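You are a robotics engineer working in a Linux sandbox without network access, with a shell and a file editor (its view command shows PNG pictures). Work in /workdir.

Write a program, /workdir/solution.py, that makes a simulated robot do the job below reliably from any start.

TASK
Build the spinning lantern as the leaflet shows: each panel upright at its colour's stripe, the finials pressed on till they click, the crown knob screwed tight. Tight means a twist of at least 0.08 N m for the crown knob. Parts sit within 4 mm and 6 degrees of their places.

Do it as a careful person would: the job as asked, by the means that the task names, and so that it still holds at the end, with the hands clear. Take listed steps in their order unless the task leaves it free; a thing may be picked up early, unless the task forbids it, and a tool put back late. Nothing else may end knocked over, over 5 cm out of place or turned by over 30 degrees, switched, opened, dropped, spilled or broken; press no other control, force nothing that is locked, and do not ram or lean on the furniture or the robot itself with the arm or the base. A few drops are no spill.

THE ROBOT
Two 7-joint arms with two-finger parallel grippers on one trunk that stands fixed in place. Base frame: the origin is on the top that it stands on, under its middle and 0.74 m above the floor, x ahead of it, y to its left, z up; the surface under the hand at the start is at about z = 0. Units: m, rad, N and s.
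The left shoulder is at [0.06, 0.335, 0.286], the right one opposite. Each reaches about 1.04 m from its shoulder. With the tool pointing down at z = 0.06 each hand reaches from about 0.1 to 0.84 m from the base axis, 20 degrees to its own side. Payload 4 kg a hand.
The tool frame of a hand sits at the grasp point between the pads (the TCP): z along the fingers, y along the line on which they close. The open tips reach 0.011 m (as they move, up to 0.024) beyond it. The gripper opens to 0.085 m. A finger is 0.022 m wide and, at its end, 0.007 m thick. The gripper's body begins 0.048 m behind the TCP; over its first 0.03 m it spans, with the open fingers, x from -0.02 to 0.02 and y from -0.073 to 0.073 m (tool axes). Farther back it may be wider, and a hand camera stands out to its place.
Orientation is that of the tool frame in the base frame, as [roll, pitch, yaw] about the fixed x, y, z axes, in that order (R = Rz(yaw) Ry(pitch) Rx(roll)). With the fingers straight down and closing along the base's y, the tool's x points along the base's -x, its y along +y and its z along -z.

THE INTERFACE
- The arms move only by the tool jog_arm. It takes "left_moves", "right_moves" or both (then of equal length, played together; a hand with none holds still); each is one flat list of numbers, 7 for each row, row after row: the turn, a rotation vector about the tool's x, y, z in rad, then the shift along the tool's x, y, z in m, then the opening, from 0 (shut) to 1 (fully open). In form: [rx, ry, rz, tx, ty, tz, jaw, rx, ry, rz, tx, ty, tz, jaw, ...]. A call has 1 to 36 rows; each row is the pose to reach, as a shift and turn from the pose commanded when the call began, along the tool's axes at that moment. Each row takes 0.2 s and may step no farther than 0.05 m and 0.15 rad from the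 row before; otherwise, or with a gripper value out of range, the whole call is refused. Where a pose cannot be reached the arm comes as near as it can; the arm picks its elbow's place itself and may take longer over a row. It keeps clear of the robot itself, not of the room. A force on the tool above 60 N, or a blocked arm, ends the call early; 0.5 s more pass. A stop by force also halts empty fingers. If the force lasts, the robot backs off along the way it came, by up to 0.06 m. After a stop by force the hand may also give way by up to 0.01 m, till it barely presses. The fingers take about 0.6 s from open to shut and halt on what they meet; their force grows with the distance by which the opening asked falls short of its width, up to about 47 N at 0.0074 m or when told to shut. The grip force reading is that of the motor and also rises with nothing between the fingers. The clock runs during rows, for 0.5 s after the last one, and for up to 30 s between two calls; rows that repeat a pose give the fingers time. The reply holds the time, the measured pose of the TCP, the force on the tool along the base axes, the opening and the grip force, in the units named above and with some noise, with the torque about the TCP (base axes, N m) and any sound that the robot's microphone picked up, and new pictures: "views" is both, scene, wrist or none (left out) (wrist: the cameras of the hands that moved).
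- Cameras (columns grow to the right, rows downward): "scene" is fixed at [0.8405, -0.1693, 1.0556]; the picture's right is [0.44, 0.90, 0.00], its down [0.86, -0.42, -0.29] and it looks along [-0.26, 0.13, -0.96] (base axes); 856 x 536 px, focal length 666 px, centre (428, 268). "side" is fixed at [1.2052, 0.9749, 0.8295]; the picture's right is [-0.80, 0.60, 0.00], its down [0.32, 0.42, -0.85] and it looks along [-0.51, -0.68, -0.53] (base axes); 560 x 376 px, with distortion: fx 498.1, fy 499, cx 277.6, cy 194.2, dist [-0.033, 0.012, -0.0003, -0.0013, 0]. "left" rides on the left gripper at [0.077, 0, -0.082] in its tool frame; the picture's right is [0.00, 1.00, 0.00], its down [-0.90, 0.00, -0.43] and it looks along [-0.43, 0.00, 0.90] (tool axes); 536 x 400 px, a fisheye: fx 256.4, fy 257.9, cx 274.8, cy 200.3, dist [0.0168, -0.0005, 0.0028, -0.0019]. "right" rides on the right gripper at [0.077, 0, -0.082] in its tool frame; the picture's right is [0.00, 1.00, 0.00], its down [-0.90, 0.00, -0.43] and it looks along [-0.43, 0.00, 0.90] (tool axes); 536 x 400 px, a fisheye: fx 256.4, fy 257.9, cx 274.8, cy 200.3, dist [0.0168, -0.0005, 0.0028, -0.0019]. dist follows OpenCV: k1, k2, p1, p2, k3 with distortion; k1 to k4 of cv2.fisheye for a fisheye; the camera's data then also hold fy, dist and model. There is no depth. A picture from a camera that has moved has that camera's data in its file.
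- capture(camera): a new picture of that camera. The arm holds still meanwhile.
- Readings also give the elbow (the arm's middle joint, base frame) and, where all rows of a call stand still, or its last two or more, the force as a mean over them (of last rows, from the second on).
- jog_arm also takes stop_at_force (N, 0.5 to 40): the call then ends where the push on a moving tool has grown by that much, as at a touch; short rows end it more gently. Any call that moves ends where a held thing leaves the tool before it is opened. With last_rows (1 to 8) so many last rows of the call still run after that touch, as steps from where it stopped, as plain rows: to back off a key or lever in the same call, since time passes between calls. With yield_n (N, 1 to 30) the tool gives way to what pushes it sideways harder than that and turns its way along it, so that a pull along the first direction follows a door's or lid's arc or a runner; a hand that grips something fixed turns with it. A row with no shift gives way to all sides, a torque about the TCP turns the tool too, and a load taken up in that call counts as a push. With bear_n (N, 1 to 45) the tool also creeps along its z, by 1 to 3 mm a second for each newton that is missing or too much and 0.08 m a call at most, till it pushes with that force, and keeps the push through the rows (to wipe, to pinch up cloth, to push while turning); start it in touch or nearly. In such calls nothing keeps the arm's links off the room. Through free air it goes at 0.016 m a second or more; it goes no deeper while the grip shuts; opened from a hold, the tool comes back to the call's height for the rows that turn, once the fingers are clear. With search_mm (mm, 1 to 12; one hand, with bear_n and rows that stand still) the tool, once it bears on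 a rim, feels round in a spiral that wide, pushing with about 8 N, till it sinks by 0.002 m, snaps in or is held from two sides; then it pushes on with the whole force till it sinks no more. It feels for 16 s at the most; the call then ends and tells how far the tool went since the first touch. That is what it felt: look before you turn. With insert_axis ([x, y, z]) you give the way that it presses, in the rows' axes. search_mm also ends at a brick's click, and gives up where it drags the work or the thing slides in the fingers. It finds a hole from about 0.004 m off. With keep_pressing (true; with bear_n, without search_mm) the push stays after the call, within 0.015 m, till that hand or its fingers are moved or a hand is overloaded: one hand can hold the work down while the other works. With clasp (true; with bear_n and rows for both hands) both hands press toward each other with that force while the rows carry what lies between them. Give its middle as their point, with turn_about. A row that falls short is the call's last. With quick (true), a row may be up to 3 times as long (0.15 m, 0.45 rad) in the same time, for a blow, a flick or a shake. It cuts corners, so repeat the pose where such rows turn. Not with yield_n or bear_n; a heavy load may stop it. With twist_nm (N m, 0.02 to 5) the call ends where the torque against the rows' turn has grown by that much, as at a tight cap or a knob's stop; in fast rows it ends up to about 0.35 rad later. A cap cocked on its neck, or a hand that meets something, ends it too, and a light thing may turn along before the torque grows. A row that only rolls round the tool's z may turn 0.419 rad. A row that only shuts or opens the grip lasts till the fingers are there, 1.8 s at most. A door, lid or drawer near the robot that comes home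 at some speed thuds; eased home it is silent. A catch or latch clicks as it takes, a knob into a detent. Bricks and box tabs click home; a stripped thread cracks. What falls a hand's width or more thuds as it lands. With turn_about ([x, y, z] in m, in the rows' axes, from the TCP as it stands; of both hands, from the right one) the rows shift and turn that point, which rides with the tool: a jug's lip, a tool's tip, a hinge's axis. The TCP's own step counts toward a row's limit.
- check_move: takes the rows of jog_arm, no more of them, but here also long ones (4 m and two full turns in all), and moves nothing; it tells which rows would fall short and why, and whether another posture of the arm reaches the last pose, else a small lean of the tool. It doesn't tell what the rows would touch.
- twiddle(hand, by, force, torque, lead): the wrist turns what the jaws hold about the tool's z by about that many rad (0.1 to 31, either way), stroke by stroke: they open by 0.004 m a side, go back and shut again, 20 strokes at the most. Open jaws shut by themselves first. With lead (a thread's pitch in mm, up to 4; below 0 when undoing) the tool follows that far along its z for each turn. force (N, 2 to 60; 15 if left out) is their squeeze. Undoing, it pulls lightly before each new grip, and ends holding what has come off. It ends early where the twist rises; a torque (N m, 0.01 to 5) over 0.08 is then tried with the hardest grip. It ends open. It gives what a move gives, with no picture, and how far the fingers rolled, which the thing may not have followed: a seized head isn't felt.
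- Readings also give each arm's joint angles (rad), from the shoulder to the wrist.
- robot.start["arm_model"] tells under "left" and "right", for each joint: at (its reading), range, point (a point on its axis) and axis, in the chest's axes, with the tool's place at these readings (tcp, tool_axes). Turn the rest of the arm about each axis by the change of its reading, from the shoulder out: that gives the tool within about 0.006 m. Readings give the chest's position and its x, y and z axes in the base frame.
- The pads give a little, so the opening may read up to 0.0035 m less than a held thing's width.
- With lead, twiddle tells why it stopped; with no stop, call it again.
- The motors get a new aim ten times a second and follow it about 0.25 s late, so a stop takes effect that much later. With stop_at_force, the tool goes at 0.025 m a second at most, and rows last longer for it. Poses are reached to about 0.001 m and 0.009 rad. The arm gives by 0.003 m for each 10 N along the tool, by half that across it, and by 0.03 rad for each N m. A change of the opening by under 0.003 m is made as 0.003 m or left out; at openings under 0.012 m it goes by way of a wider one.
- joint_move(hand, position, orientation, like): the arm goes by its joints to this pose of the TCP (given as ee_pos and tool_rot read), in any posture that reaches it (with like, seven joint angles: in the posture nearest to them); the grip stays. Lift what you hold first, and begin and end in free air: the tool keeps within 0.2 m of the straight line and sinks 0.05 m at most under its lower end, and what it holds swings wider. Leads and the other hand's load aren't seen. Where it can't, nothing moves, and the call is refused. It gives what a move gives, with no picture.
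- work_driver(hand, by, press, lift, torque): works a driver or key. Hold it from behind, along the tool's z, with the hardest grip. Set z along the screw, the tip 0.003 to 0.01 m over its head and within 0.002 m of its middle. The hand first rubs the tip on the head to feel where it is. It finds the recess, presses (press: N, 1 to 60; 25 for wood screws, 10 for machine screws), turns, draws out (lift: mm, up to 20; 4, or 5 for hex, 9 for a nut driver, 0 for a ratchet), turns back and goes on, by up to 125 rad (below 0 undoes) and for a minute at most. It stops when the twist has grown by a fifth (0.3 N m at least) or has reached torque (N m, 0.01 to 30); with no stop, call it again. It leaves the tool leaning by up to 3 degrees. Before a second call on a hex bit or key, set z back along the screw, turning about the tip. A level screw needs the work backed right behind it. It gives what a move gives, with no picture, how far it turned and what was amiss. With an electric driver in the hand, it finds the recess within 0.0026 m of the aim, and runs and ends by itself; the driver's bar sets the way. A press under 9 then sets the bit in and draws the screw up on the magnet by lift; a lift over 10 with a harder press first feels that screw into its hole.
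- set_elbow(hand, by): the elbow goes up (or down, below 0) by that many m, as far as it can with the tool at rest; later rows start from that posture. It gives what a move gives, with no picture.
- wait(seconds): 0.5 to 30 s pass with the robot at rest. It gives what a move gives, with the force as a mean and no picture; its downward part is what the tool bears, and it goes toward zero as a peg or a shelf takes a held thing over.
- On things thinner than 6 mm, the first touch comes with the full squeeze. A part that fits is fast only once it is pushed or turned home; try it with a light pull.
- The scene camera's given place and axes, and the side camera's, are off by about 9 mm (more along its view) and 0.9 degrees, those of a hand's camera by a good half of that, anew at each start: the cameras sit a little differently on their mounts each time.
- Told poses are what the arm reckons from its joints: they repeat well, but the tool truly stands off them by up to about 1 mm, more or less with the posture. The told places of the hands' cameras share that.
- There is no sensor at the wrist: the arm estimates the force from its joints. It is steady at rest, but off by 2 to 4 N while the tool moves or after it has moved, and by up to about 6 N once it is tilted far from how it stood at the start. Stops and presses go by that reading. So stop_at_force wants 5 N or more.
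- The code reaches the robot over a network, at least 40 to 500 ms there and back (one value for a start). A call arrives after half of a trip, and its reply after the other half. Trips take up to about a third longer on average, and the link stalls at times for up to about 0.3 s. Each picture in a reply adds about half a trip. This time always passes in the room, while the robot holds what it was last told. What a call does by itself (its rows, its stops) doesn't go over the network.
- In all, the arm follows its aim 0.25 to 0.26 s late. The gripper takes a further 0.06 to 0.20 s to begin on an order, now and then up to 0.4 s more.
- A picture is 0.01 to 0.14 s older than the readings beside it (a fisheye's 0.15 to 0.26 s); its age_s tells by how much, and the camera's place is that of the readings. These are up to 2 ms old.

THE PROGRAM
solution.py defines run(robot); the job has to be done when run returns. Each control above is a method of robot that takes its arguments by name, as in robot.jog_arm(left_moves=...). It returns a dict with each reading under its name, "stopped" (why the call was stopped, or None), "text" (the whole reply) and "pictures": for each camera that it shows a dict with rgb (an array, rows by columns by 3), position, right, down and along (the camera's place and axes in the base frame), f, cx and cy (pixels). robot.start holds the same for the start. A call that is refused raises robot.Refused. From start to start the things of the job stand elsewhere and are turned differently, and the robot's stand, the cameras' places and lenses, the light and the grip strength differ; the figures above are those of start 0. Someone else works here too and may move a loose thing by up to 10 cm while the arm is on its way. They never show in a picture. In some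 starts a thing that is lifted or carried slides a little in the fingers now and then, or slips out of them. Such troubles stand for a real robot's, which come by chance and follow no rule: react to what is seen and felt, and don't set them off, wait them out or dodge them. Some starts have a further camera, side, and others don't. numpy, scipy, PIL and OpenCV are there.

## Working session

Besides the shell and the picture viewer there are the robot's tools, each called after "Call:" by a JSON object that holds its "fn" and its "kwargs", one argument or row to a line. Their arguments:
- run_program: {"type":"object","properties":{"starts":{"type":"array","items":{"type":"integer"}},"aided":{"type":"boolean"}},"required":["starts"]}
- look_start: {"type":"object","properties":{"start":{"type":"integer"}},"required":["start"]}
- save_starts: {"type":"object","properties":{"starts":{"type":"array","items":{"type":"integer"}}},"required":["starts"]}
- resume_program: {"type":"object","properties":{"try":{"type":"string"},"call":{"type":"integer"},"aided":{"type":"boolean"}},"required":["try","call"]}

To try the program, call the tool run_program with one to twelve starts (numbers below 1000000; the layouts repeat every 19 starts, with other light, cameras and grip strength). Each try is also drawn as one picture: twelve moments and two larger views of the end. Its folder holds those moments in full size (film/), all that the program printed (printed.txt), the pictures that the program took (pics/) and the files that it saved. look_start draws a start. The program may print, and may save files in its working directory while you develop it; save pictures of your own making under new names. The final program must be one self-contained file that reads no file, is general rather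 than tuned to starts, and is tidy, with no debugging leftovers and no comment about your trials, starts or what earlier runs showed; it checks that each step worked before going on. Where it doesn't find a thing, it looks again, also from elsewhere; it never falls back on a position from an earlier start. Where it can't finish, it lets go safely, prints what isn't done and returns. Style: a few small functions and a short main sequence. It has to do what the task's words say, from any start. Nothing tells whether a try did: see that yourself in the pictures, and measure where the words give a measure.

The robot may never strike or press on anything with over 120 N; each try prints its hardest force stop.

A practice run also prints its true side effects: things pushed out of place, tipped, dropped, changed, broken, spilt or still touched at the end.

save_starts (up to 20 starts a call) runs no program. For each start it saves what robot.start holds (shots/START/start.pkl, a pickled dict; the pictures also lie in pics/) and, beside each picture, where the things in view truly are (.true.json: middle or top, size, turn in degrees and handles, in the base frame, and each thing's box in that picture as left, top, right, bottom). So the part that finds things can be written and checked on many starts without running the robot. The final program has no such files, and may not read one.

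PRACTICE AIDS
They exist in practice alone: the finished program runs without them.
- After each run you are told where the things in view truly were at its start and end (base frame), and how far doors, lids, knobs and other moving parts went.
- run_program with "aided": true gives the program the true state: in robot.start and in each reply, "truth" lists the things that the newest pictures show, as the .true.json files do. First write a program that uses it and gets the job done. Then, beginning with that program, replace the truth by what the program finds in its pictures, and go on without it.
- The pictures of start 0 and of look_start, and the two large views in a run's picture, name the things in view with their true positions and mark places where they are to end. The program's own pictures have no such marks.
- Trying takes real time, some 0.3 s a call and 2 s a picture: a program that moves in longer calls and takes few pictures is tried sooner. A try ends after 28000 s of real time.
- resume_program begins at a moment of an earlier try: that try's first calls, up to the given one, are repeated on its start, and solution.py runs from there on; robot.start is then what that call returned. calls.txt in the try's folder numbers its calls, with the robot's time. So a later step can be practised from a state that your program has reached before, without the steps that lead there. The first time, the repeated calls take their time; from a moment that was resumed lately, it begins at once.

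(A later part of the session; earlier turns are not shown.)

```bash
cd /workdir && cat src/a_geom.py src/b_parts.py
```

```text
"""Builds the spinning lantern, step by step as its leaflet shows.

Every part is a few convex solids. Their outlines are fitted to the hand cameras' pictures, which
gives each part's pose where it lies, in the fingers and on the lantern.
"""
from contextlib import suppress
from functools import cache
from itertools import islice, product

import cv2
import numpy as np
from scipy.spatial import ConvexHull, cKDTree
from scipy.spatial.distance import cdist
from scipy.spatial.transform import Rotation

MM = 0.001
DEG = np.pi / 180
UP = np.array([0.0, 0.0, 1.0])


# ---------------------------------------------------------------- poses (4 x 4 matrices)

def unit(v):
    return v / (np.linalg.norm(v, axis=-1, keepdims=True) + 1e-12)


def shift(x=0.0, y=0.0, z=0.0):
    pose = np.eye(4)
    pose[:3, 3] = x, y, z
    return pose


def turn(x=0.0, y=0.0, z=0.0):
    pose = np.eye(4)
    pose[:3, :3] = Rotation.from_rotvec([x, y, z]).as_matrix()
    return pose


def from_six(six):
    return shift(*six[:3]) @ turn(*six[3:])


def to_six(pose):
    return np.r_[pose[:3, 3], Rotation.from_matrix(pose[:3, :3]).as_rotvec()]


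def inv(pose):
    return np.linalg.inv(pose)


def apply(pose, points):
    return np.asarray(points) @ pose[:3, :3].T + pose[:3, 3]


def yaw_of(pose):
    return np.arctan2(pose[1, 0] - pose[0, 1], pose[0, 0] + pose[1, 1])


def tilt_of(pose):
    return np.arccos(np.clip(pose[2, 2], -1, 1))


def wrap(angle, period=2 * np.pi):
    return (angle + period / 2) % period - period / 2


# ---------------------------------------------------------------- convex solids

class Solid:
    """A convex piece of one tint. Without a tint it only hides what is behind it."""

    def __init__(self, points, tint):
        self.points, self.tint = np.asarray(points, float), tint
        self.planes = np.unique(ConvexHull(self.points).equations.round(7), axis=0)

    def spans(self, height):
        return self.points[:, 2].min() <= height <= self.points[:, 2].max()

    def distance(self, points):
        """How far the points are outside, at least."""
        return (points @ self.planes[:, :3].T + self.planes[:, 3]).max(-1)

    def entry(self, eye, rays):
        """How far each ray goes till it enters the solid (infinite if it misses)."""
        speed = rays @ self.planes[:, :3].T
        reach = -(self.planes[:, :3] @ eye + self.planes[:, 3]) / np.where(np.abs(speed) < 1e-9, 1e-9, speed)
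        first = np.where(speed <= -1e-9, reach, -np.inf).max(1)
        last = np.where(speed > -1e-9, reach, np.inf).min(1)
        return np.where((first <= last) & (last > 0), first, np.inf)

    def rim(self, eye, spacing):
        """Points on the outline as seen from the eye, with the direction out of it."""
        rays = self.points - eye
        ahead = unit(rays.mean(0))
        across = np.linalg.svd(ahead[None])[2][1:]
        flat = rays @ across.T / np.maximum(rays @ ahead, 1e-3)[:, None]
        order = cv2.convexHull(flat.astype(np.float32), returnPoints=False).ravel()
        loop = self.points[np.r_[order, order[0]]]
        steps = np.linalg.norm(np.diff(unit(loop - eye), axis=0), axis=1) + 1e-9
        along = np.r_[0, np.cumsum(steps)]
        at = np.linspace(0, along[-1], max(12, int(along[-1] / spacing)), endpoint=False) + 1e-6
        side = np.searchsorted(along, at) - 1
        edge = loop[side + 1] - loop[side]
        points = loop[side] + edge * ((at - along[side]) / steps[side])[:, None]
        out = unit(np.cross(points - eye, edge))
        return points, out * np.sign(-out @ ahead)[:, None]


def block(tint, x, y, z, pose=np.eye(4)):
    """A box between the given limits, in mm."""
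    return Solid(apply(pose, np.array(np.meshgrid(x, y, z)).reshape(3, -1).T * MM), tint)


def lathe(tint, *profile, at=(0, 0)):
    """A turned solid from (radius, height) pairs, in mm."""
    ring = np.exp(2j * np.pi * np.arange(32) / 32)
    points = [np.c_[at[0] + r * ring.real, at[1] + r * ring.imag, np.full(32, z)] for r, z in profile]
    return Solid(np.vstack(points) * MM, tint)


def disc(tint, radius, low, high, at=(0, 0)):
    return lathe(tint, (radius, low), (radius, high), at=at)


def skin(solids, spacing=5 * MM):
    """Points strewn over the solids' faces."""
    points = []
    for solid in solids:
        for face in solid.points[ConvexHull(solid.points).simplices]:
            count = int(np.ptp(face, axis=0).max() / spacing) + 1
            shares = np.array([(a, b, count - a - b) for a in range(count + 1) for b in range(count + 1 - a)]) / count
            points.append(shares @ face)
    points = np.vstack(points)
    return points[np.unique((points / spacing).round(), axis=0, return_index=True)[1]]


# ---------------------------------------------------------------- the parts (sizes in mm, origin under the middle)

class Part:
    """A kind of part.

    slices are the heights at which it is searched for and period the turn after which it looks the same (0 if it is round).
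    It is gripped across width, with the finger tips at the height tips and told to close by squeeze more than that.
    rack is the height at which it waits in a rack, if it does, cover what hides it there, and lean how far it may be tilted where it waits.
    """

    def __init__(self, name, solids, slices, width=0, tips=0, squeeze=6, period=0, rack=None, cover=(), lean=1):
        self.name, self.solids, self.slices = name, solids, np.array(slices) * MM
        self.width, self.tips, self.squeeze, self.period, self.lean = width * MM, tips * MM, squeeze * MM, period * DEG, lean
        self.racked, self.level, self.cover = rack is not None, (5 if rack is None else rack) * MM, list(cover)
        self.bulk = Solid(np.vstack([solid.points for solid in solids]), None)
        self.size, self.tint = np.ptp(self.bulk.points, axis=0), next(solid.tint for solid in solids if solid.tint)
        self.flat = self.size[0] < 5 * MM
        self.skin = skin(solids)


QUARTERS = [turn(z=k * np.pi / 2) for k in range(4)]
STRIPES = dict(zip(("yellow", "green", "blue", "red"), QUARTERS))
CORNERS = [(55, 55), (-55, 55), (-55, -55), (55, -55)]


def panel(tint):
    faces = [block(tint, (1.5, 1.55), (-40.5, 40.5), (7, 99), side) for side in QUARTERS[::2]]
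    solids = faces + [block(None, (-1.5, 1.5), (-49, 49), (0, 104.95)), block(tint, (-1.5, 1.5), (-49, 49), (104.95, 105))]
    cover = [block(None, (1.5, 2.2), (-40.5, 40.5), (0, 24), side) for side in QUARTERS[::2]]
    return Part(tint + " panel", solids, [30, 85, 95, 104.98], width=3, tips=61, period=180, rack=8, cover=cover, lean=2)


PLINTH = Part("plinth", [block(None, (-78, 78), (-78, 78), (0, 25.9))] + [block(tint, (61, 75), (-42, 42), (25.9, 26), side) for tint, side in STRIPES.items()],
              [25.95], period=360, rack=0, lean=0.01)
LIGHT = Part("tea light", [disc("white", 15, 0, 21.5), lathe("gold", (2, 21.5), (3.3, 26), (0.5, 34))], [8, 20], width=30, tips=10, squeeze=4, lean=12)
SPINDLE = Part("spindle", [disc("steel", 5, 0, 59), disc("white", 8, 59, 62), lathe("steel", (2.5, 62), (2.5, 115), (1, 119))],
               [61], width=5, tips=68, rack=8, lean=2)
DRUM = Part("drum", [disc("white", 28.2, 0, 39.9), disc("dark", 26, 39.9, 39.95), disc("bright", 6.8, 39.95, 40), disc("dark", 3, 40, 40.05)],
            [20, 39.92], width=56, tips=8, squeeze=4, lean=5)
VANE = Part("vane wheel", [disc("gold", 35.4, 0, 6.7), disc(None, 8, 0, 20.5), disc("dark", 2.9, 20.5, 20.55)], [4], width=16, tips=10, lean=3)
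POST = Part("post", [block(None, (-5, 5), (-5, 5), (0, 16)), block("red", (-9, 9), (-9, 9), (16, 126.4)), lathe("gold", (3.4, 126.4), (3.4, 138.9), (1.8, 142.5))],
            [30, 75, 120, 135], width=18, tips=86, period=90, rack=10)
PANELS = {tint: panel(tint) for tint in ("blue", "green", "yellow", "red")}
ROOF = Part("roof frame", [disc("red", 12, 0, 20), disc("gold", 3, 20, 30)] + [disc("red", 11.5, 0, 6, at=corner) for corner in CORNERS]
            + [block("red", x, y, (0, 6), side) for side in QUARTERS for x, y in (((49.2, 60.8), (-55, 55)), ((0, 55), (-3.5, 3.5)))],
            [4], width=24, tips=9, period=90, lean=4)
FINIAL = Part("finial", [lathe("gold", (8, 0), (8, 13.8), (0.7, 22))], [7], width=16, tips=3)
KNOB = Part("crown knob", [disc("gold", 13, 0, 15), lathe("gold", (7, 15), (10.2, 25.7), (0.7, 37.3))], [10], width=26, tips=3)
KIT = {POST: 4, ROOF: 1, DRUM: 1, VANE: 1, **dict.fromkeys(PANELS.values(), 1), LIGHT: 2, SPINDLE: 1, KNOB: 1, FINIAL: 4}

# The hand without its fingers, in the tool frame.
HAND = [block(None, (-31, 31), (-43, 43), (-100, -63)), disc(None, 39, -150, -90), disc(None, 48, -360, -150),
        block(None, (-62, -30), (-22, 22), (-118, -68)), block(None, (30, 96), (-18, 18), (-112, -76)), block(None, (30, 92), (-46, 46), (-200, -135))]


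def finger_reach(gap):
    """How far the finger tips stand beyond the TCP; they swing forward as they close."""
    return 57.15 * MM * np.sqrt(1 - ((gap / 2 - 5 * MM) / (57.15 * MM)) ** 2) - 32.6 * MM


def fingers(gap):
    """Both fingers with their links, in the tool frame."""
    tip, pad = finger_reach(gap) / MM, gap / 2 / MM
    sections = ([(11, pad, pad + 7, tip), (11, pad, pad + 12, tip - 9), (11, pad, pad + 13, tip - 38)],
                [(14, pad + 1, pad + 22, tip - 35), (19.5, pad + 1, pad + 30, tip - 50), (19.5, 7, 63 + 0.25 * pad, -75)])
    return [Solid(apply(side, np.array([(x, y, z) for half, *ys, z in section for x in (-half, half) for y in ys]) * MM), None)
            for side in QUARTERS[::2] for section in sections]
```

```bash
cd /workdir && cat src/c_vision.py src/c_zfind.py
```

```text
# ---------------------------------------------------------------- pictures

GAMMA = 2.2
BLUR = 0.15  # pixels by which all edges of a picture may seem to lie farther in or out


def tint_score(tint, rgb):
    """How much of a tint the colours have; it steps down across an outline of that tint."""
    r, g, b = np.moveaxis(rgb + 12.0, -1, 0)
    if tint == "red":
        return (r - g) / (r + g)
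    if tint == "green":
        return (2 * g - r - b) / (2 * g + r + b) * 1.5
    if tint == "blue":
        return (2 * b - r - g) / (2 * b + r + g)
    if tint == "yellow":
        return (np.minimum(r, g) - b) / 100
    if tint == "gold":
        return (np.minimum(r, g) - b) / (np.minimum(r, g) + b)
    if tint == "white":
        least = np.minimum(np.minimum(r, g), b)
        return 0.6 * least / np.maximum(np.maximum(r, g), b) + 0.3 * np.log(least / 255)
    if tint == "grey":
        return np.minimum(np.minimum(r, g), b) / np.maximum(np.maximum(r, g), b)
    return np.log((r + g + b) / 765) / (2 if tint == "bright" else -2)


class View:
    """A picture with its camera's pose and lens."""

    def __init__(self, picture, pose):
        self.rgb, self.pose = picture["rgb"].astype(np.float32), pose
        self.focal = np.array([picture["f"], picture.get("fy", picture["f"])])
        self.centre = np.array([picture["cx"], picture["cy"]])
        self.fisheye = picture["dist"] if picture.get("model") == "fisheye" else None
        self.hands, self.blockers, self.likeness = [], [], {}

    def behind(self, things):
        """The view, with the hands and these things marked as hiding what is behind them."""
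        self.blockers = self.hands + [(thing.part.solids, thing.pose) for thing in things]
        return self

    def project(self, points):
        local = (points - self.pose[:3, 3]) @ self.pose[:3, :3]
        if self.fisheye is None:
            return local[..., :2] / local[..., 2:] * self.focal + self.centre
        off = np.hypot(local[..., 0], local[..., 1]) + 1e-12
        angle = np.arctan2(off, local[..., 2]).clip(0, 1.45)
        bent = angle * np.polyval(np.r_[self.fisheye[::-1], 1], angle ** 2)
        return local[..., :2] * (bent / off)[..., None] * self.focal + self.centre

    def shows(self, pixels, margin=3):
        height, width = self.rgb.shape[:2]
        inside = np.all((pixels > margin) & (pixels < [width - margin, height - margin]), axis=-1)
        if self.fisheye is not None:
            inside &= np.linalg.norm(pixels - self.centre, axis=-1) < 0.49 * width - margin
        return inside

    def colours(self, pixels):
        pixels = pixels.astype(np.float32)
        return cv2.remap(self.rgb, pixels[..., 0], pixels[..., 1], cv2.INTER_CUBIC, borderMode=cv2.BORDER_REPLICATE).clip(0, 255)


def outline(view, solids, pose):
    """The visible outline of a part: points in its own frame, their tints and their normals in the picture."""
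    eye = apply(inv(pose), view.pose[:3, 3])
    pixel = 1 / view.focal[0]
    rims = [(solid, *solid.rim(eye, 2.5 * pixel)) for solid in solids if solid.tint]
    owner = np.concatenate([[solids.index(solid)] * len(points) for solid, points, _ in rims])
    points, out = (np.vstack([rim[k] for rim in rims]) for k in (1, 2))
    palette = np.array([solid.tint or "" for solid in solids])
    tints = palette[owner]
    rays, depth = unit(points - eye), np.linalg.norm(points - eye, axis=1)
    outer = rays + 2 * pixel * out
    others = owner != np.arange(len(solids))[:, None]
    hidden = np.array([solid.entry(eye, rays) for solid in solids]) < depth - 0.4 * MM
    beside = np.where(others, [solid.entry(eye, outer) - 1e-7 * k for k, solid in enumerate(solids)], np.inf)
    crowded = (beside < depth - 2 * MM) & [solid.distance(points) > 0.2 * MM for solid in solids]
    alike = np.isfinite(beside.min(0)) & (palette[beside.argmin(0)] == tints)
    keep = ~(np.any(others & (hidden | crowded), axis=0) | alike)
    for blockers, where in view.blockers:
        local = inv(where) @ pose
        for solid in blockers:
            for probe in (rays - 2 * pixel * out, outer):
                keep &= solid.entry(apply(local, eye), probe @ local[:3, :3].T) > depth + 2 * MM
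    pixels = view.project(apply(pose, points))
    ahead = view.project(apply(pose, points + 0.1 * MM * np.cross(rays, out))) - pixels
    normals = unit(ahead[:, ::-1] * [1, -1])
    normals *= np.sign(np.sum(normals * (view.project(apply(pose, points + 0.1 * MM * out)) - pixels), 1))[:, None]
    keep &= view.shows(pixels)
    return points[keep], tints[keep], pixels[keep], normals[keep]


def find_edges(view, tints, pixels, normals, reach):
    """For each outline pixel, the offset along its normal to the best edge of its tint, and that edge's weight."""
    offsets = np.arange(-reach - 2.5, reach + 2.75, 0.5)
    line = pixels[:, None] + offsets[:, None] * normals[:, None]
    sideways = normals[:, None, ::-1] * [1, -1]
    colours = sum(view.colours(line + k * sideways) for k in (-1, 0, 1)) / 3
    scores = np.zeros(colours.shape[:2])
    for tint in set(tints):
        scores[tints == tint] = tint_score(tint, colours[tints == tint])
    contrast = scores[:, :-6] - scores[:, 6:]
    contrast[tints == "steel"] = np.abs(contrast[tints == "steel"])
    light = 255 * (colours / 255) ** GAMMA
    step = unit(light[:, :-6] - light[:, 6:])[:, 2:-2]
    rise = light[:, 2:-4] - light[:, 4:-2]
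    before, slope, after = (np.sum(rise[:, 2 + k:rise.shape[1] - 2 + k] * step, -1) for k in (-1, 0, 1))
    sharp = np.linalg.norm(colours[:, 4:-6] - colours[:, 6:-4], axis=-1)
    peak = (slope >= before) & (slope >= after) & (slope > 0)
    weight = np.clip(contrast[:, 2:-2] / 0.12, 0, 1) * np.clip(sharp / 8, 0, 1) * peak
    merit = weight * np.sqrt(np.clip(contrast[:, 2:-2], 0, 0.4)) / (1 + (offsets[5:-5] / reach) ** 2)
    best = np.arange(len(pixels)), merit.argmax(1)
    fine = 0.25 * (after - before)[best] / np.maximum((2 * slope - before - after)[best], 1e-6)
    return offsets[5:-5][best[1]] + fine.clip(-0.25, 0.25), weight[best]


class Fit:
    """A fitted pose, and the share of the outline that the pictures bear out."""

    def __init__(self, pose, support, count):
        self.pose, self.support, self.count = pose, support, count

    def merit(self):
        """The support, less what a short outline may get by chance."""
        return self.support - 1.2 / np.sqrt(self.count + 1)


def settle(views, solids, arrange, freedoms, reaches):
    """Finds the x, kept near 0, for which the outline at the pose arrange(x) lies on the pictures' edges."""
    x = np.zeros(freedoms)
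    for reach in reaches:
        found = []
        for view in views:
            points, tints, pixels, normals = outline(view, solids, arrange(x))
            if len(points):
                offsets, weights = find_edges(view, tints, pixels, normals, reach)
                found.append((view, points, normals, pixels + offsets[:, None] * normals, weights))
        if not found:
            return Fit(arrange(x), 0.0, 0)

        def misfit(pose):
            return np.concatenate([np.sum((v.project(apply(pose, p)) - goal) * n, 1) for v, p, n, goal, _ in found])

        weights = np.concatenate([f[4] for f in found])
        errors = misfit(arrange(x))
        slopes = np.array([misfit(arrange(x + 0.01 * axis)) - errors for axis in np.eye(freedoms)]).T / 0.01
        slopes, step = np.c_[slopes, np.full(len(errors), BLUR)], np.zeros(freedoms + 1)
        for scale in np.geomspace(reach, max(0.15 * reach, 0.4), 6):
            trust = weights / (1 + ((errors + slopes @ step) / scale) ** 2) ** 2 / max(1, 0.25 * reach) ** 2
            step = -np.linalg.solve(slopes.T * trust @ slopes + np.eye(freedoms + 1), slopes.T @ (trust * errors) + np.r_[x, 0])
        x += step[:-1]
    return Fit(arrange(x), float(np.mean(weights / (1 + misfit(arrange(x)) ** 4))), len(weights))


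def fit(views, solids, start, slack, reaches=(8, 5, 3, 2, 2), frame=None):
    """Fits a part's pose. slack tells how free it is along (mm) and about (degrees) the axes of frame, by default its own."""
    frame = start if frame is None else frame
    scale, local = np.asarray(slack) * np.repeat([MM, DEG], 3), inv(frame) @ start
    return settle(views, solids, lambda x: frame @ from_six(x * scale) @ local, 6, reaches)


def fit_camera(views, plinth):
    """Fits the plinth together with the camera's seat on the hand that took the views; gives both."""
    scale = np.r_[4 * MM, 4 * MM, 6 * MM, 0.6 * DEG, 0.6 * DEG, 0.6 * DEG, 10 * MM, 10 * MM, 5 * DEG]

    def arrange(x):
        x = x * scale
        for view in views:
            view.pose = view.tool @ MOUNT @ from_six(x[:6])
        return plinth @ shift(*x[6:8]) @ turn(z=x[8])

    return settle(views, PLINTH.solids, arrange, 9, (14, 12, 8, 6, 4, 3, 2, 2)), inv(views[0].tool) @ views[0].pose


# ---------------------------------------------------------------- searching

TABLE = np.array([[0.36, -0.56], [0.76, 0.64]])
CELL = 2 * MM
LIKENESS = {"red": (0.2, 0.4), "green": (0.2, 0.35), "blue": (0.1, 0.3), "yellow": (0.43, 0.82), "gold": (0.2, 0.4),
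            "white": (0.25, 0.45), "steel": (0.65, 0.85), "dark": (0.3, 0.55)}


class Thing:
    """A part, where it is, and the views that showed it there."""

    def __init__(self, part, pose, views=()):
        self.part, self.pose, self.views = part, pose, list(views)

    @property
    def middle(self):
        return apply(self.pose, (0, 0, 0.45 * self.part.size[2]))

    @property
    def skin(self):
        return apply(self.pose, self.part.skin)

    def covers(self, point):
        return self.part.bulk.distance(apply(inv(self.pose), point)) < 5 * MM

    def contains(self, point):
        return any(solid.distance(apply(inv(self.pose), point)) < 0 for solid in self.part.solids)


def around(point, radius):
    return np.asarray(point[:2]) + np.array([[-1], [1]]) * radius


def likeness(view, tint):
    """How like the tint each pixel looks."""
    if tint not in view.likeness:
        view.likeness[tint] = np.interp(tint_score(tint.replace("steel", "grey"), view.rgb), LIKENESS[tint], (0, 1)).astype(np.float32)
    return view.likeness[tint]


def stray_likeness(view, part, known):
    """How like the part's main tint each pixel looks, less the known things of that tint, and with a panel's picture filled in."""
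    image = likeness(view, part.tint).copy()
    for points in (apply(thing.pose, solid.points) for thing in known for solid in thing.part.solids if solid.tint == part.tint):
        hull = cv2.convexHull(view.project(points).round().astype(np.int32))
        cv2.polylines(cv2.fillConvexPoly(image, hull, 0), [hull], True, 0, 3)
    if part.flat:
        score, image = tint_score(part.tint, view.rgb) * (image > 0), 0.5 * image
        for share, value in ((0.6, 0.8), (0.85, 0.9), (1.15, 1)):
            vivid = cv2.erode((score > share * LIKENESS[part.tint][1]).astype(np.uint8), None)
            for blob in map(cv2.convexHull, cv2.findContours(vivid, cv2.RETR_EXTERNAL, cv2.CHAIN_APPROX_SIMPLE)[0]):
                if cv2.contourArea(blob) < (0.6 * view.focal[0]) ** 2:
                    cv2.fillConvexPoly(image, blob, value)
    return image


def level_map(views, images, points):
    """The views' images at a level grid of points, as a mean over the views that show it."""
    total, weight = 0.0, 1e-6
    for view, image in zip(views, images):
        coarse = cv2.resize(points, None, fx=0.25, fy=0.25, interpolation=cv2.INTER_AREA)
        pixels = view.project(coarse)
        trust = view.shows(pixels) / np.sum((coarse - view.pose[:3, 3]) ** 2, axis=-1)
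        fine = cv2.resize(np.dstack([pixels, trust]).astype(np.float32), points.shape[1::-1])
        total = total + fine[..., 2] * cv2.remap(image, fine[..., 0], fine[..., 1], cv2.INTER_LINEAR)
        weight = weight + fine[..., 2]
    return total / weight


def level_grid(zone, height):
    rows, columns = 4 * np.ceil((zone[1] - zone[0]) / (4 * CELL)).astype(int)
    return np.dstack([*np.mgrid[:rows, :columns] * CELL + zone[0][:, None, None], np.full((rows, columns), height)])


def stencil(part, height, tint, yaw):
    """The part's cross-section in that tint, less a band round it; it sums to zero."""
    half = int(np.hypot(*part.size[:2]) / 2 / CELL) + 6
    x, y = np.mgrid[-half:half + 1, -half:half + 1] * CELL
    points = apply(turn(z=-yaw), np.dstack([x, y, np.full_like(x, height)]))
    inside = np.any([solid.distance(points) < CELL / 3 for solid in part.solids if solid.tint == tint], axis=0)
    near, far = (cv2.dilate(inside.astype(np.uint8), cv2.getStructuringElement(cv2.MORPH_ELLIPSE, (size, size))) for size in (3, 9))
    return (inside / inside.sum() - (far - near) / np.sum(far - near)).astype(np.float32)


def likely_places(views, part, zone, count):
    """Rough upright poses where the pictures look most like the part, best first."""
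    x, y, _ = level_grid(zone, 0.0).transpose(2, 0, 1)
    maps = {(height, tint): level_map(views, [likeness(view, tint) for view in views], level_grid(zone, part.level + height))
            for height in part.slices for tint in {solid.tint for solid in part.solids if solid.tint in LIKENESS and solid.spans(height)}}
    yaws = np.arange(0, part.period or 1e-3, (10 if part is PLINTH else 5) * DEG)
    scores = np.array([np.mean([cv2.filter2D(likeness, -1, stencil(part, *key, yaw), borderType=cv2.BORDER_REPLICATE)
                                for key, likeness in maps.items()], axis=0) for yaw in yaws])
    best, places = scores.max(0), []
    while len(places) < count and best.max() > 0.05:
        cell = np.unravel_index(best.argmax(), best.shape)
        places.append(shift(x[cell], y[cell], part.level) @ turn(z=yaws[scores[:, cell[0], cell[1]].argmax()]))
        best[np.hypot(x - x[cell], y - y[cell]) < 0.7 * part.size[:2].max()] = 0
    return places


def is_lying(pose):
    return tilt_of(pose) > 1


def is_tumbled(part, pose):
    """Tells whether a part is neither in its rack nor, if it has none, nearly level on the table or a board."""
    if part.racked:
        return tilt_of(pose) > 8 * DEG or abs(pose[2, 3] - part.level) > 3 * MM
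    return apply(pose, part.bulk.points)[:, 2].min() > 14 * MM or 25 * DEG < tilt_of(pose) < 80 * DEG


def refit(views, part, pose, reaches=(8, 5, 3, 2, 2), rise=4, twist=20):
    """Fits a part that rests on something, in the nearest views that show it."""
    middle = Thing(part, pose).middle
    views = sorted((view for view in views if view.shows(view.project(middle))), key=lambda view: np.linalg.norm(view.pose[:3, 3] - middle))
    if is_tumbled(part, pose):
        return fit(views[:4], part.solids, pose, (4, 4, rise, rise, rise, 5), reaches, shift(*middle))
    lean = 0.5 if is_lying(pose) else part.lean
    return fit(views[:4], part.solids + part.cover, pose, (6, 6, 0.05 if part.racked else rise, lean, lean, twist), reaches, shift(*middle))


def fit_at(views, part, place):
    """The best fit at a rough place; the small round parts may have toppled."""
    starts = [place]
    if part in (FINIAL, KNOB):
        starts += [place @ shift(z=part.width / 2) @ turn(z=way * DEG) @ turn(y=np.pi / 2) @ shift(z=-part.slices[0]) for way in range(0, 360, 45)]
    if part is POST:
        starts = [place @ turn(z=yaw * DEG) for yaw in (0, 30, 60)]
    if part.flat:
        starts = [place @ shift(x=aside * MM) @ turn(z=yaw * DEG) for aside in (-5, 0, 5) for yaw in (-12, 0, 12)]
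    best = max((refit(views, part, start, (9, 6, 4, 3)) for start in starts), key=lambda found: found.support)
    return refit(views, part, best.pose, (4, 3, 2, 2))


def search(views, part, zone, known, count):
    """Up to count things of a kind, none of them where a known thing is."""
    places = [place for place in likely_places(views, part, zone, count + 20) if not any(thing.covers(Thing(part, place).middle) for thing in known)]
    things = []
    for found in sorted((fit_at(views, part, place) for place in places[:count + 4]), key=lambda found: -found.support):
        thing = Thing(part, found.pose, views)
        thing.support = found.support  #DBG
        if found.support > 0.52 and found.count > 25 and not any(other.covers(point) for other in known + things for point in [thing.middle] + [thing.pose[:3, 3]] * part.racked):
            things.append(thing)
    return things[:count]


def swarm(volume, inside, outside, random):
    """The pose that puts the inside points where the volume is full and the outside ones where it is empty, by breeding the best guesses.

    Gives that pose, from the volume's corner, and how well it does so."""
    probes = np.vstack([inside, outside])
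    weights = np.r_[np.full(len(inside), 1 / len(inside)), np.full(len(outside), -0.7 / len(outside))]
    odds = volume.ravel().astype(float) ** 4 + 1e-12
    middles = np.transpose(np.unravel_index(random.choice(odds.size, 4000, p=odds / odds.sum()), volume.shape)).astype(float)
    turns, volume = Rotation.from_quat(random.normal(size=(4000, 4))), np.pad(volume, 1)
    for spread in np.geomspace(1, 0.04, 28):
        spots = (probes @ turns.as_matrix().transpose(0, 2, 1) / CELL + middles[:, None] + 1.5).astype(int).clip(0, np.array(volume.shape) - 1)
        scores = volume[spots[..., 0], spots[..., 1], spots[..., 2]] @ weights
        best = np.argsort(-scores)[:150].repeat(10)
        noise = spread * random.normal(size=(len(best), 6)) * (np.arange(len(best)) % 10 > 0)[:, None]
        middles, turns = middles[best] + noise[:, :3] * (0.1 * np.ptp(inside, axis=0).max() / CELL), Rotation.from_rotvec(0.3 * noise[:, 3:]) * turns[best]
    return shift(*middles[0] * CELL) @ turn(*turns[0].as_rotvec()), scores.max()


def waviness(view, part, pose):
    """How much a view shows of the wavy line along a panel's foot, as a dip between two stretches of the panel's colour."""
    band = np.array([[(0, side * y, z) for z in range(9, 23)] for side in (1, -1) for y in range(12, 32)]) * MM
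    pixels = view.project(apply(pose, band))
    scores = tint_score(part.tint, view.colours(pixels))
    field = np.minimum(scores[:, :3].max(1), scores[:, -3:].max(1))
    return np.mean((field - scores[:, 2:-2].min(1)).clip(0, 0.15) * (field > LIKENESS[part.tint][0]) * view.shows(pixels).all(1))


def right_way_up(views, part, pose):
    """Of the two poses that fit a panel's field, the one with the wavy line at the foot."""
    if not part.flat:
        return pose
    return max(pose, pose @ shift(z=106 * MM) @ turn(x=np.pi), key=lambda pose: sum(waviness(view, part, pose) for view in views))


def search_tumbled(views, part, zone, known, count):
    """Up to count things of a kind that lie or lean anyhow, none of them in a known thing."""
    body, random = [solid for solid in part.solids if solid.tint == part.tint], np.random.default_rng(0)
    points = skin(body, part.size.max() / 30)
    middle, size = (points.min(0) + points.max(0)) / 2, np.ptp(points, axis=0)
    grown = middle + (points - middle) * (1 + 12 * MM / size * (size > 5 * MM))
    grown = grown[np.min([solid.distance(grown) for solid in body], axis=0) > 3 * MM]
    inside, outside = (random.permutation(points)[:130] - middle for points in (points, grown))
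    images = [stray_likeness(view, part, known) for view in views]
    volume = np.dstack([level_map(views, images, level_grid(zone, height)) for height in np.arange(0, 0.21, CELL)]) ** 2
    views, things = [view.behind(known) for view in views], []
    for _ in range(3):
        local, score = swarm(volume, inside, outside, random)
        found = Fit(shift(*zone[0]) @ local @ shift(*-middle), 0, 0)
        for _ in range(3):
            rough = found.pose @ shift(*middle)
            starts = [shift(z=random.normal() * 0.1 * size.max()) @ rough @ turn(*random.normal(size=3) * 0.2) @ turn(x=way * np.pi / 2) for way in range(24)]
            fits = [fit(views, part.solids, start @ shift(*-middle), (8,) * 6, (13, 9, 6, 4, 3), rough) for start in starts]
            found = max(fits + [found], key=Fit.merit)
        found = fit(views, part.solids, right_way_up(views, part, found.pose), (3,) * 6, (4, 3, 2, 2), rough)
        log('   tumbled?', part.name, s6(found.pose), '%.2f %.2f/%d' % (score, found.support, found.count))  #DBG
        thing = Thing(part, found.pose, views)
        clear = score > 0.2 and found.merit() > 0.55 and found.count > part.size.max() / MM
        if clear and thing.skin[:, 2].min() > -5 * MM and not any(other.contains(thing.middle) for other in known + things):
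            things.append(thing)
        if len(things) == count:
            break
        spots = (apply(local, points - middle) / CELL).round().astype(int)
        volume[tuple(slice(max(0, low - 2), high + 3) for low, high in zip(spots.min(0), spots.max(0)))] = 0
    return things
```

```bash
cd /workdir && cat src/d_arm.py src/e_bench.py
```

```text
# ---------------------------------------------------------------- arms

WIDEST = 0.085
DOWN = turn(y=np.pi)
MOUNT = shift(0.077, 0, -0.0815) @ turn(y=-25.5 * DEG) @ turn(z=np.pi / 2)
UPPER_ARM, FOREARM, WRIST = 0.421, 0.314, 0.31
HULL = skin(HAND + fingers(WIDEST), 25 * MM)


def hand_pose(position, yaw):
    """The fingers straight down; at yaw 0 the camera is on the robot's side."""
    return shift(*position) @ turn(z=yaw) @ DOWN


def upright(pose):
    return hand_pose(pose[:3, 3], yaw_of(pose @ DOWN))


def raised(pose, height):
    return shift(z=height) @ pose


def at_least(pose, other):
    """The pose, raised to the height of the other if that is higher."""
    return raised(pose, max(0, (other - pose)[2, 3]))


def apart(hand, other):
    """How much room there is between two hands."""
    return cdist(apply(hand, HULL), apply(other, HULL)).min()


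class Arm:
    """One arm with its gripper and camera.

    aim is the pose that it was last told and bound how far to the right its wrist may go. Its load is given in the tool frame;
    span is how much of it lies between the fingers, and source where it stood."""

    def __init__(self, robot, name, readings):
        self.robot, self.name, self.readings = robot, name, readings
        self.side = 1 if name == "left" else -1
        self.shoulder = np.array([0.06, 0.335 * self.side, 0.286])
        self.rest, self.bound = hand_pose((0.34, 0.36 * self.side, 0.36), np.pi), -0.4
        self.aim, self.opening, self.camera, self.heard = self.pose, WIDEST, MOUNT, ""
        self.load, self.span, self.source = None, 0, None

    def read(self, reply):
        """Takes in a reply, whose readings both arms share; gives why the call stopped, if it did."""
        self.reply = reply  #DBG
        self.readings.update(reply)
        self.heard += str(reply.get("heard") or "")
        return reply["stopped"] or ""

    @property
    def pose(self):
        return shift(*self.readings[self.name + "_ee_pos"]) @ turn(*Rotation.from_euler("xyz", self.readings[self.name + "_tool_rot"]).as_rotvec())

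    @property
    def gap(self):
        return self.readings[self.name + "_finger_gap"]

    @property
    def held(self):
        """The load where it is now."""
        return Thing(self.load.part, self.pose @ self.load.pose)

    @property
    def swivel(self):
        """How far the elbow has swung out of the upright plane through shoulder and wrist."""
        span = unit(apply(self.pose, (0, 0, -WRIST)) - self.shoulder)
        left, elbow = unit(np.cross(UP, span)), self.readings[self.name + "_elbow"] - self.shoulder
        return np.arctan2(elbow @ left, elbow @ np.cross(span, left))

    def posture(self, pose):
        """With the elbow up: the wrist's distance and bearing from the shoulder, its bend, and its twist from mid-travel."""
        span = apply(pose, (0, 0, -WRIST)) - self.shoulder
        stretch, bearing = np.linalg.norm(span), np.arctan2(span[1], span[0])
        slope = np.arcsin(span[2] / stretch) - np.arccos(np.clip((stretch ** 2 + FOREARM ** 2 - UPPER_ARM ** 2) / (2 * stretch * FOREARM), -1, 1))
        forearm = np.array([np.cos(bearing), np.sin(bearing), np.tan(slope)]) * np.cos(slope) @ pose[:3, :3]
        return stretch, bearing, np.arccos(np.clip(forearm[2], -1, 1)), np.arctan2(forearm[1], forearm[0])

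    def strain(self, pose):
        """0 for an easy pose, 10 and more for one at the arm's limits or out of bounds; twisting swings the elbow out."""
        stretch, _, bend, twist = self.posture(pose)
        return (np.interp(stretch, (0.35, 0.42, 0.66, 0.7, 0.722, 0.735, 0.9), (10, 0, 0, 0.3, 1.5, 10, 50))
                + np.interp(bend, (0.25, 0.5, 1.8, 1.95, 2.05), (10, 0, 0, 1, 10))
                + np.interp(abs(twist), (0, 1.6, 2.3, 2.55, 2.7), (0, 0.05, 0.25, 1, 10))
                + np.interp(self.bound - apply(pose, (0, 0, -WRIST))[1] + 0.1 * max(0, twist), (-0.07, 0, 0.04), (0, 0.6, 10)))

    def drawn_in(self, pose, distance):
        return shift(*unit((self.shoulder - pose[:3, 3])[:2]) * distance) @ pose

    def play(self, poses, **options):
        """Runs through the poses; tells whether it stopped early."""
        rows = [np.r_[to_six(inv(self.aim) @ pose)[[3, 4, 5, 0, 1, 2]], self.opening / WIDEST] for pose in poses]
        reason = self.read(self.robot.jog_arm(**{self.name + "_moves": np.concatenate(rows).tolist()}, **options))
        miss = to_six(inv(poses[-1]) @ self.pose)
        stopped = bool(reason) or np.linalg.norm(miss[:3]) > 12 * MM or np.linalg.norm(miss[3:]) > 4 * DEG
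        if "row's line" in reason:
            line = [pose for first, last in zip([self.aim] + poses, poses) for pose in self.path(first, last, 0.3 * MM)]
            self.aim = min(line, key=lambda pose: np.linalg.norm((pose - self.pose)[:3, 3]))
        else:
            self.aim = self.pose if stopped else poses[-1]
        st(self, 'play%d %s' % (len(poses), {k: v for k, v in options.items() if k != 'insert_axis'} or ''), stopped and not reason)  #DBG
        return stopped

    def path(self, start, goal, step):
        """Poses along a straight line, with the wrist turning the way that stays within its travel."""
        change = np.subtract(self.posture(upright(goal)), self.posture(upright(start)))
        yaw = change[1] + change[3]
        lean = to_six(inv(start) @ turn(z=-yaw) @ goal)[3:]
        line = goal[:3, 3] - start[:3, 3]
        count = int(max(np.linalg.norm(line) / step, (abs(yaw) + np.linalg.norm(lean)) / 0.145)) + 1
        poses = []
        for part in np.arange(1, count + 1) / count:
            poses.append(turn(z=yaw * part) @ start @ turn(*lean * part))
            poses[-1][:3, 3] = start[:3, 3] + line * part
        return poses

    def through(self, goals, step):
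        """Poses from the aim through the goals, with a pause at each."""
        return [pose for start, goal in zip([self.aim, *goals], goals) for pose in self.path(start, goal, step) + [goal]]

    def move(self, *goals, step=0.045):
        """Goes through the goals in straight lines, more gently with a load, and keeps the elbow up; tells whether it got there."""
        poses = self.through(goals, min(step, 0.025) if self.load else step)
        turned = np.cumsum(np.abs(wrap(np.diff([yaw_of(pose @ DOWN) for pose in [self.aim] + poses]))))
        legs = turned // 1.1 + np.arange(len(poses)) // 36
        for leg in np.unique(legs):
            if self.play([pose for pose, own in zip(poses, legs == leg) if own]):
                return False
            if abs(self.swivel) > 0.28:
                before = self.swivel  #DBG
                self.read(self.robot.set_elbow(hand=self.name, by=0.15))
                st(self, 'ELBOW %.2f -> %.2f' % (before, self.swivel))  #DBG
        error = to_six(inv(self.aim) @ self.pose)
        self.aim = self.aim @ from_six(error * (1 if np.linalg.norm(error[:3]) > 1.5 * MM else 0.3))
        return True

    def feel(self, *legs, force=8):
        """Goes down through the legs, each a goal and a step for each row, till it touches; tells whether it did."""
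        poses = [self.aim]
        for goal, step in legs:
            if goal[2, 3] < poses[-1][2, 3]:
                poses += self.path(poses[-1], goal, step)
        touched = any(self.play(poses[first:first + 36], stop_at_force=force) for first in range(1, len(poses), 36))
        lag = (self.pose - self.aim)[2, 3]
        if lag > 2.5 * MM:
            self.aim = raised(self.aim, lag)
        return touched or lag > 2.5 * MM

    def grip(self, opening):
        self.opening = float(np.clip(opening, 0, WIDEST))
        self.play([self.aim])

    def take(self, part, span):
        """Shuts the fingers on so wide a span of a part; tells whether they hold it."""
        self.span = span
        self.grip(min(span, part.width) - part.squeeze)
        return self.holds()

    def holds(self):
        return self.readings[self.name + "_gripper_force"] > 3 and 0.5 * self.span < self.gap < self.span + 1.5 * MM

    def snap(self):
        view = View(self.robot.capture(camera=self.name)["pictures"][self.name], self.pose @ self.camera)
        view.tool, view.hands = self.pose, [(fingers(self.gap), self.pose)]
        keep(self, view)  #DBG
        return view.behind([])


# ---------------------------------------------------------------- the bench

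FIELD = np.array([[0.1, -0.7], [0.9, 0.8]])
BOARD = 8 * MM
HAND_SKIN = skin(HAND, 9 * MM)
SLOTS = [block(None, (-130, 130), (-65, 195), (0, 8))] + [block(None, (x - 8, x + 8), (-38, 38), (0, 30)) for x in (-87, -29, 29, 87)]
TRAY = [block(None, (-130, 130), (-15, 15), (0, 26)), block(None, (-130, 130), (15, 229), (0, 8))]
ON_TRAY = (POST, SPINDLE, ROOF, FINIAL, KNOB)
ROOM = 0.04  # between the two hands
LOOSE = 25 * MM  # a loose part may have been moved to anywhere, so nothing travels lower than over this height


class Trouble(Exception):
    """A step that can't be finished."""


def cells(points):
    return tuple(((points[:, :2].clip(*FIELD) - FIELD[0]) / CELL).round().astype(int).T)


def survey_poses(arm):
    near, far = (0.22, 0.44) if arm.side > 0 else (-0.12, -0.32)
    return [hand_pose((x, y, 0.22), np.pi) for x, y in ((0.64, near), (0.5, near), (0.5, far), (0.64, far))]


def half_table(arm):
    return TABLE.clip((0, -0.05), None) if arm.side > 0 else TABLE.clip(None, (1, 0.15))


def levelled(panel):
    """The pose of a panel that lies nearly flat, made quite so."""
    normal = panel.pose[:3, 0] * np.sign(panel.pose[2, 0])
    return shift(*panel.middle) @ turn(*np.cross(normal, UP)) @ shift(*-panel.middle) @ panel.pose


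def rested(part, pose):
    """The pose, set down on the table or on a board if it is nearly there."""
    if part.flat and abs(pose[2, 0]) > np.cos(2.5 * DEG):
        pose = levelled(Thing(part, pose))
    lowest = apply(pose, part.bulk.points)[:, 2].min()
    error = lowest - (BOARD if lowest > BOARD / 2 else 0)
    return pose if abs(error) > 3 * MM or (part.racked and not is_tumbled(part, pose)) else raised(pose, -error)


def stairs(line, levels, step):
    """Corners that keep a line of poses above its levels; they rise by about a step at a time."""
    levels = np.maximum.accumulate(levels)
    treads, corners = (levels[-1] - levels) // step, []
    for tread in np.unique(treads)[::-1]:
        first, last = np.flatnonzero(treads == tread)[[0, -1]]
        corners += [raised(pose, max(0, levels[last] - pose[2, 3])) for pose in (line[max(first - 1, 0)], line[last])]
    return corners


def row_pose(things):
    """The middle and the direction of a row of things that runs away from the robot."""
    row = np.array([thing.pose[:2, 3] for thing in things])
    along = np.linalg.svd(row - row.mean(0))[2][0]
    return shift(*(row.min(0) + row.max(0)) / 2) @ turn(z=np.arctan(along[1] / along[0]))


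class Bench:
    """The arms and all that stands before them.

    racks are the zones in which long parts can stand, doubtful the parts that may be in their seats, blocked the poses
    that a hand could not get down to, and snags the directions in which a fallen part would not be dragged."""

    def __init__(self, robot):
        readings = dict(robot.start)
        self.robot, self.arms = robot, [Arm(robot, name, readings) for name in ("right", "left")]
        self.plinth, self.board, self.racks, self.loose, self.built = None, None, {}, [], []
        self.doubtful, self.blocked, self.snags = [], [], []
        # The leaflet leans back from the near edge of the work.
        x = np.arange(FIELD[0, 0], FIELD[1, 0] + CELL, CELL)
        self.ground = np.tile(np.interp(x, (0.27, 0.405), (0.28, 0))[:, None], cells(FIELD)[1][1] + 1).astype(np.float32)

    def other(self, arm):
        return self.arms[arm.side < 0]

    @property
    def carrier(self):
        return next(arm for arm in self.arms if arm.load)

    def near(self, thing):
        """The things that may hide a thing."""
        return [other for other in self.built[1:] + self.loose if other is not thing and np.linalg.norm(other.middle - thing.middle) < 0.17]

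    def move_lantern(self, pose):
        change = pose @ inv(self.plinth.pose)
        for thing in self.built + self.doubtful:
            thing.pose = change @ thing.pose

    def add_fixture(self, solids, pose):
        points = apply(pose, skin(solids, CELL / 2))
        np.maximum.at(self.ground, cells(points), points[:, 2])

    def relief(self, margin, without=()):
        """The height of everything over each spot, widened by the margin. Till they are found, parts may stand anywhere."""
        heights = np.maximum(self.ground, 0 if self.built else 0.155)
        for thing in self.loose + self.built + self.doubtful:
            if thing not in without:
                np.maximum.at(heights, cells(thing.skin), thing.skin[:, 2])
        size = 2 * round(margin / CELL) + 1
        return cv2.dilate(heights, cv2.getStructuringElement(cv2.MORPH_ELLIPSE, (size, size)))

    def way(self, arm, goal):
        """Corners up, across and down to the goal, or to as near over it as is safe, even for a load that has slid in the fingers.

        A load is raised only where it has to be. The hand straightens and draws in on the way if the direct one strains the arm."""
        relief = np.maximum(self.relief(14 * MM), LOOSE)
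        body = np.vstack([HAND_SKIN, skin(fingers(arm.gap)), skin(fingers(arm.opening))])
        droop = np.zeros(len(body))
        if arm.load:
            depth = arm.held.skin[:, 2].max() - apply(arm.pose, skin(fingers(arm.gap)))[:, 2].min()
            body, droop = np.vstack([body, arm.load.skin]), np.r_[droop, np.full(len(arm.load.skin), 0.7 * depth)]

        def safe_level(pose):
            points = apply(pose, body)
            return 14 * MM + pose[2, 3] + np.max(relief[cells(points)] + droop - points[:, 2])

        goal = raised(goal, max(0, safe_level(goal) - goal[2, 3]))
        direct = arm.path(arm.aim, goal, 0.015)
        first, middle, last = (upright(pose) for pose in (arm.aim, direct[len(direct) // 2], goal))
        detours = [[middle], [first], [last], [first, last]]
        ways = []
        for vias in [[]] + detours + [[arm.drawn_in(via, 0.05) for via in vias] for vias in detours]:
            corners = [arm.aim]
            for end in (*vias, goal):
                end = raised(end, min(0, (corners[-1] - end)[2, 3])) if arm.load else end
                line = [corners[-1]] + arm.path(corners[-1], end, 0.015)
                corners += stairs(line, [safe_level(pose) for pose in line], 0.03 if arm.load else 1)
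            corners = [corner for corner, after in zip(corners, corners[1:] + [goal]) if not np.allclose(corner, after) and corner is not arm.aim] + [goal]
            ways.append((max(0.3, *map(arm.strain, arm.through(corners, 0.03))) + 0.1 * len(vias), corners))
            if ways[-1][0] < 0.45:
                break
        return min(ways, key=lambda way: way[0])[1]

    def travel(self, arm, goal):
        """Takes a hand to the goal; the other one first goes to rest if it is in the way."""
        other = self.other(arm)
        for attempt in range(3):
            corners = self.way(arm, goal)
            crowded = attempt or min(apart(pose, other.aim) for pose in arm.through(corners, 0.03)) < ROOM
            if crowded and goal is not arm.rest and not other.load:
                self.travel(other, other.rest)
            if arm.move(*corners) or (arm.load and not arm.holds()):
                return
            arm.move(raised(arm.aim, 0.02))
            arm.move(arm.drawn_in(arm.aim, 0.03 * (arm.strain(arm.aim) > 1)))
        raise Trouble(f"the {arm.name} arm's way is blocked")

    def park(self):
        for arm in self.arms:
            self.travel(arm, arm.rest)

    def snap(self, arm):
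        """A hand's picture, with the other hand marked as hiding what is behind it."""
        view, other = arm.snap(), self.other(arm)
        view.hands.append((HAND + fingers(other.gap), other.pose))
        return view

    def look_from(self, arm, poses):
        views = []
        for pose in poses:
            self.travel(arm, pose)
            views.append(arm.snap())
        return views

    def calibrate(self, arm, seed):
        """Looks at the plinth from all round and at the arm's side of the table, and fits the plinth and the hand camera's seat.

        Gives the views, or none if the plinth is not near the seed."""
        ring = [hand_pose(seed[:3, 3] + (0, 0, height), yaw * DEG * arm.side) @ shift(x=-back)
                for yaw, height, back in ((25, 0.26, 0), (100, 0.22, 0.02), (265, 0.22, 0.02), (180, 0.2, 0.04))]
        views = self.look_from(arm, ring)
        starts = likely_places(views, PLINTH, around(seed[:3, 3], 0.14), 1)
        found = refit(views, PLINTH, starts[0], (14, 12, 8, 6)) if starts else None
        if not found or np.linalg.norm((found.pose - seed)[:2, 3]) > 0.03:
            return self.calibrate(arm, found.pose) if found and found.support > 0.15 else []
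        arm.move(raised(ring[-1], -0.09))
        views.append(arm.snap())
        arm.move(ring[-1])
        views += self.look_from(arm, survey_poses(arm))
        found, camera = fit_camera(views, found.pose)
        log('calibrated', arm.name, s6(found.pose), found.support, s6(inv(MOUNT) @ camera))  #DBG
        if found.support < 0.6:
            return []
        self.plinth, arm.camera = Thing(PLINTH, found.pose), camera
        return views

    def survey(self):
        """Finds the plinth and the loose parts."""
        self.park()
        picture = self.robot.capture(camera="scene")["pictures"]["scene"]
        camera = np.vstack([np.array([picture[key] for key in ("right", "down", "along", "position")]).T, (0, 0, 0, 1)])
        seeds, views = likely_places([View(picture, camera)], PLINTH, TABLE, 3), {}
        for arm in self.arms:
            views[arm] = next(filter(None, (self.calibrate(arm, seed) for seed in seeds)), None)
            if not views[arm]:
                raise Trouble("the plinth was not found")
            seeds = [self.plinth.pose] + seeds
        self.built = [self.plinth]
        for part in KIT:
            for arm in self.arms_for(part):
                self.note(search, part, views[arm], half_table(arm))
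        for part in (POST, SPINDLE, *PANELS.values()):
            if self.missing(part):
                self.look_for(part)
        self.add_racks()

    def arms_for(self, part):
        return self.arms[::-1] if part in ON_TRAY else self.arms

    def add_racks(self):
        """The panels stand in slots on a board, with a cabinet beyond them, and the posts squarely in a row along the edge of a tray."""
        panels, posts = ([thing for thing in self.loose if thing.part in kinds] for kinds in (PANELS.values(), (POST, SPINDLE)))
        if len(panels) < 3 or len(posts) < 3:
            raise Trouble("the panels and posts were not found")
        self.board, tray = row_pose(panels), row_pose(posts)
        self.racks = {part: around((self.board if part.flat else tray)[:2, 3], np.array([0.16, 0.04])) for part in KIT if part.racked}
        self.add_fixture(SLOTS, self.board)
        self.add_fixture(TRAY, tray)
        for arm in self.arms:
            arm.bound = self.board[1, 3] - 0.18
        for thing in posts:
            thing.pose = thing.pose @ turn(z=yaw_of(inv(thing.pose) @ tray) * (thing.part is POST))

    def missing(self, part):
        return KIT[part] - sum(thing.part is part for thing in self.loose + self.built)

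    def note(self, finder, part, views, zone):
        """Adds the missing parts of a kind that a finder makes out in the zone, and gives them."""
        count = self.missing(part)
        things = finder(views, part, zone, self.loose + self.built, count) if count else []
        for thing in things:
            log('found', part.name, s6(thing.pose), round(getattr(thing, 'support', 0), 2))  #DBG
            thing.pose = rested(part, thing.pose)
        self.loose += things
        return things

    def review(self, views):
        """Follows the loose parts that a falling one may have pushed aside."""
        for thing in (thing for thing in self.loose if not thing.part.racked):
            found = refit(views, thing.part, thing.pose, (12, 9, 6, 4, 3, 2))
            if found.support > 0.6 and found.count > 40:
                log('   review', thing.part.name, '%.2f/%d' % (found.support, found.count), (Thing(thing.part, found.pose).middle - thing.middle) * 1e3)  #DBG
                thing.pose, thing.views = rested(thing.part, found.pose), list(views)

    def look_for(self, part, point=None):
        """Searches for missing parts of a kind, round a point, if there is one, and then all over the table; gives those it finds.

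        A part that has left its rack has most likely tumbled; for the others that is thought of last."""
        stations = [(arm, survey_poses(arm), half_table(arm)) for arm in self.arms_for(part)]
        if point is not None:
            spots = [np.r_[point[:2] + step, 0.21].clip((0.47, self.arms[0].bound + 0.05, 0), (0.66, 0.5, 1))
                     for step in ((-0.06, -0.05), (-0.06, 0.05), (0.02, 0))]
            arm = self.arms[int(point[1] > self.plinth.pose[1, 3])]
            stations.insert(0, (arm, [hand_pose(spot, np.pi) for spot in spots], around(point, 0.17).clip(*TABLE)))
        untried = []
        for arm, poses, zone in stations:
            views = self.look_from(arm, poses)
            self.review(views)
            untried.append((views, zone))
            things = self.note(search, part, views, self.racks.get(part, zone))
            if not things and part in self.racks:
                things = self.note(search_tumbled, part, *untried.pop())
            if things:
                return things
        return next(filter(None, (self.note(search_tumbled, part, *looks) for looks in untried if self.racks)), [])
```

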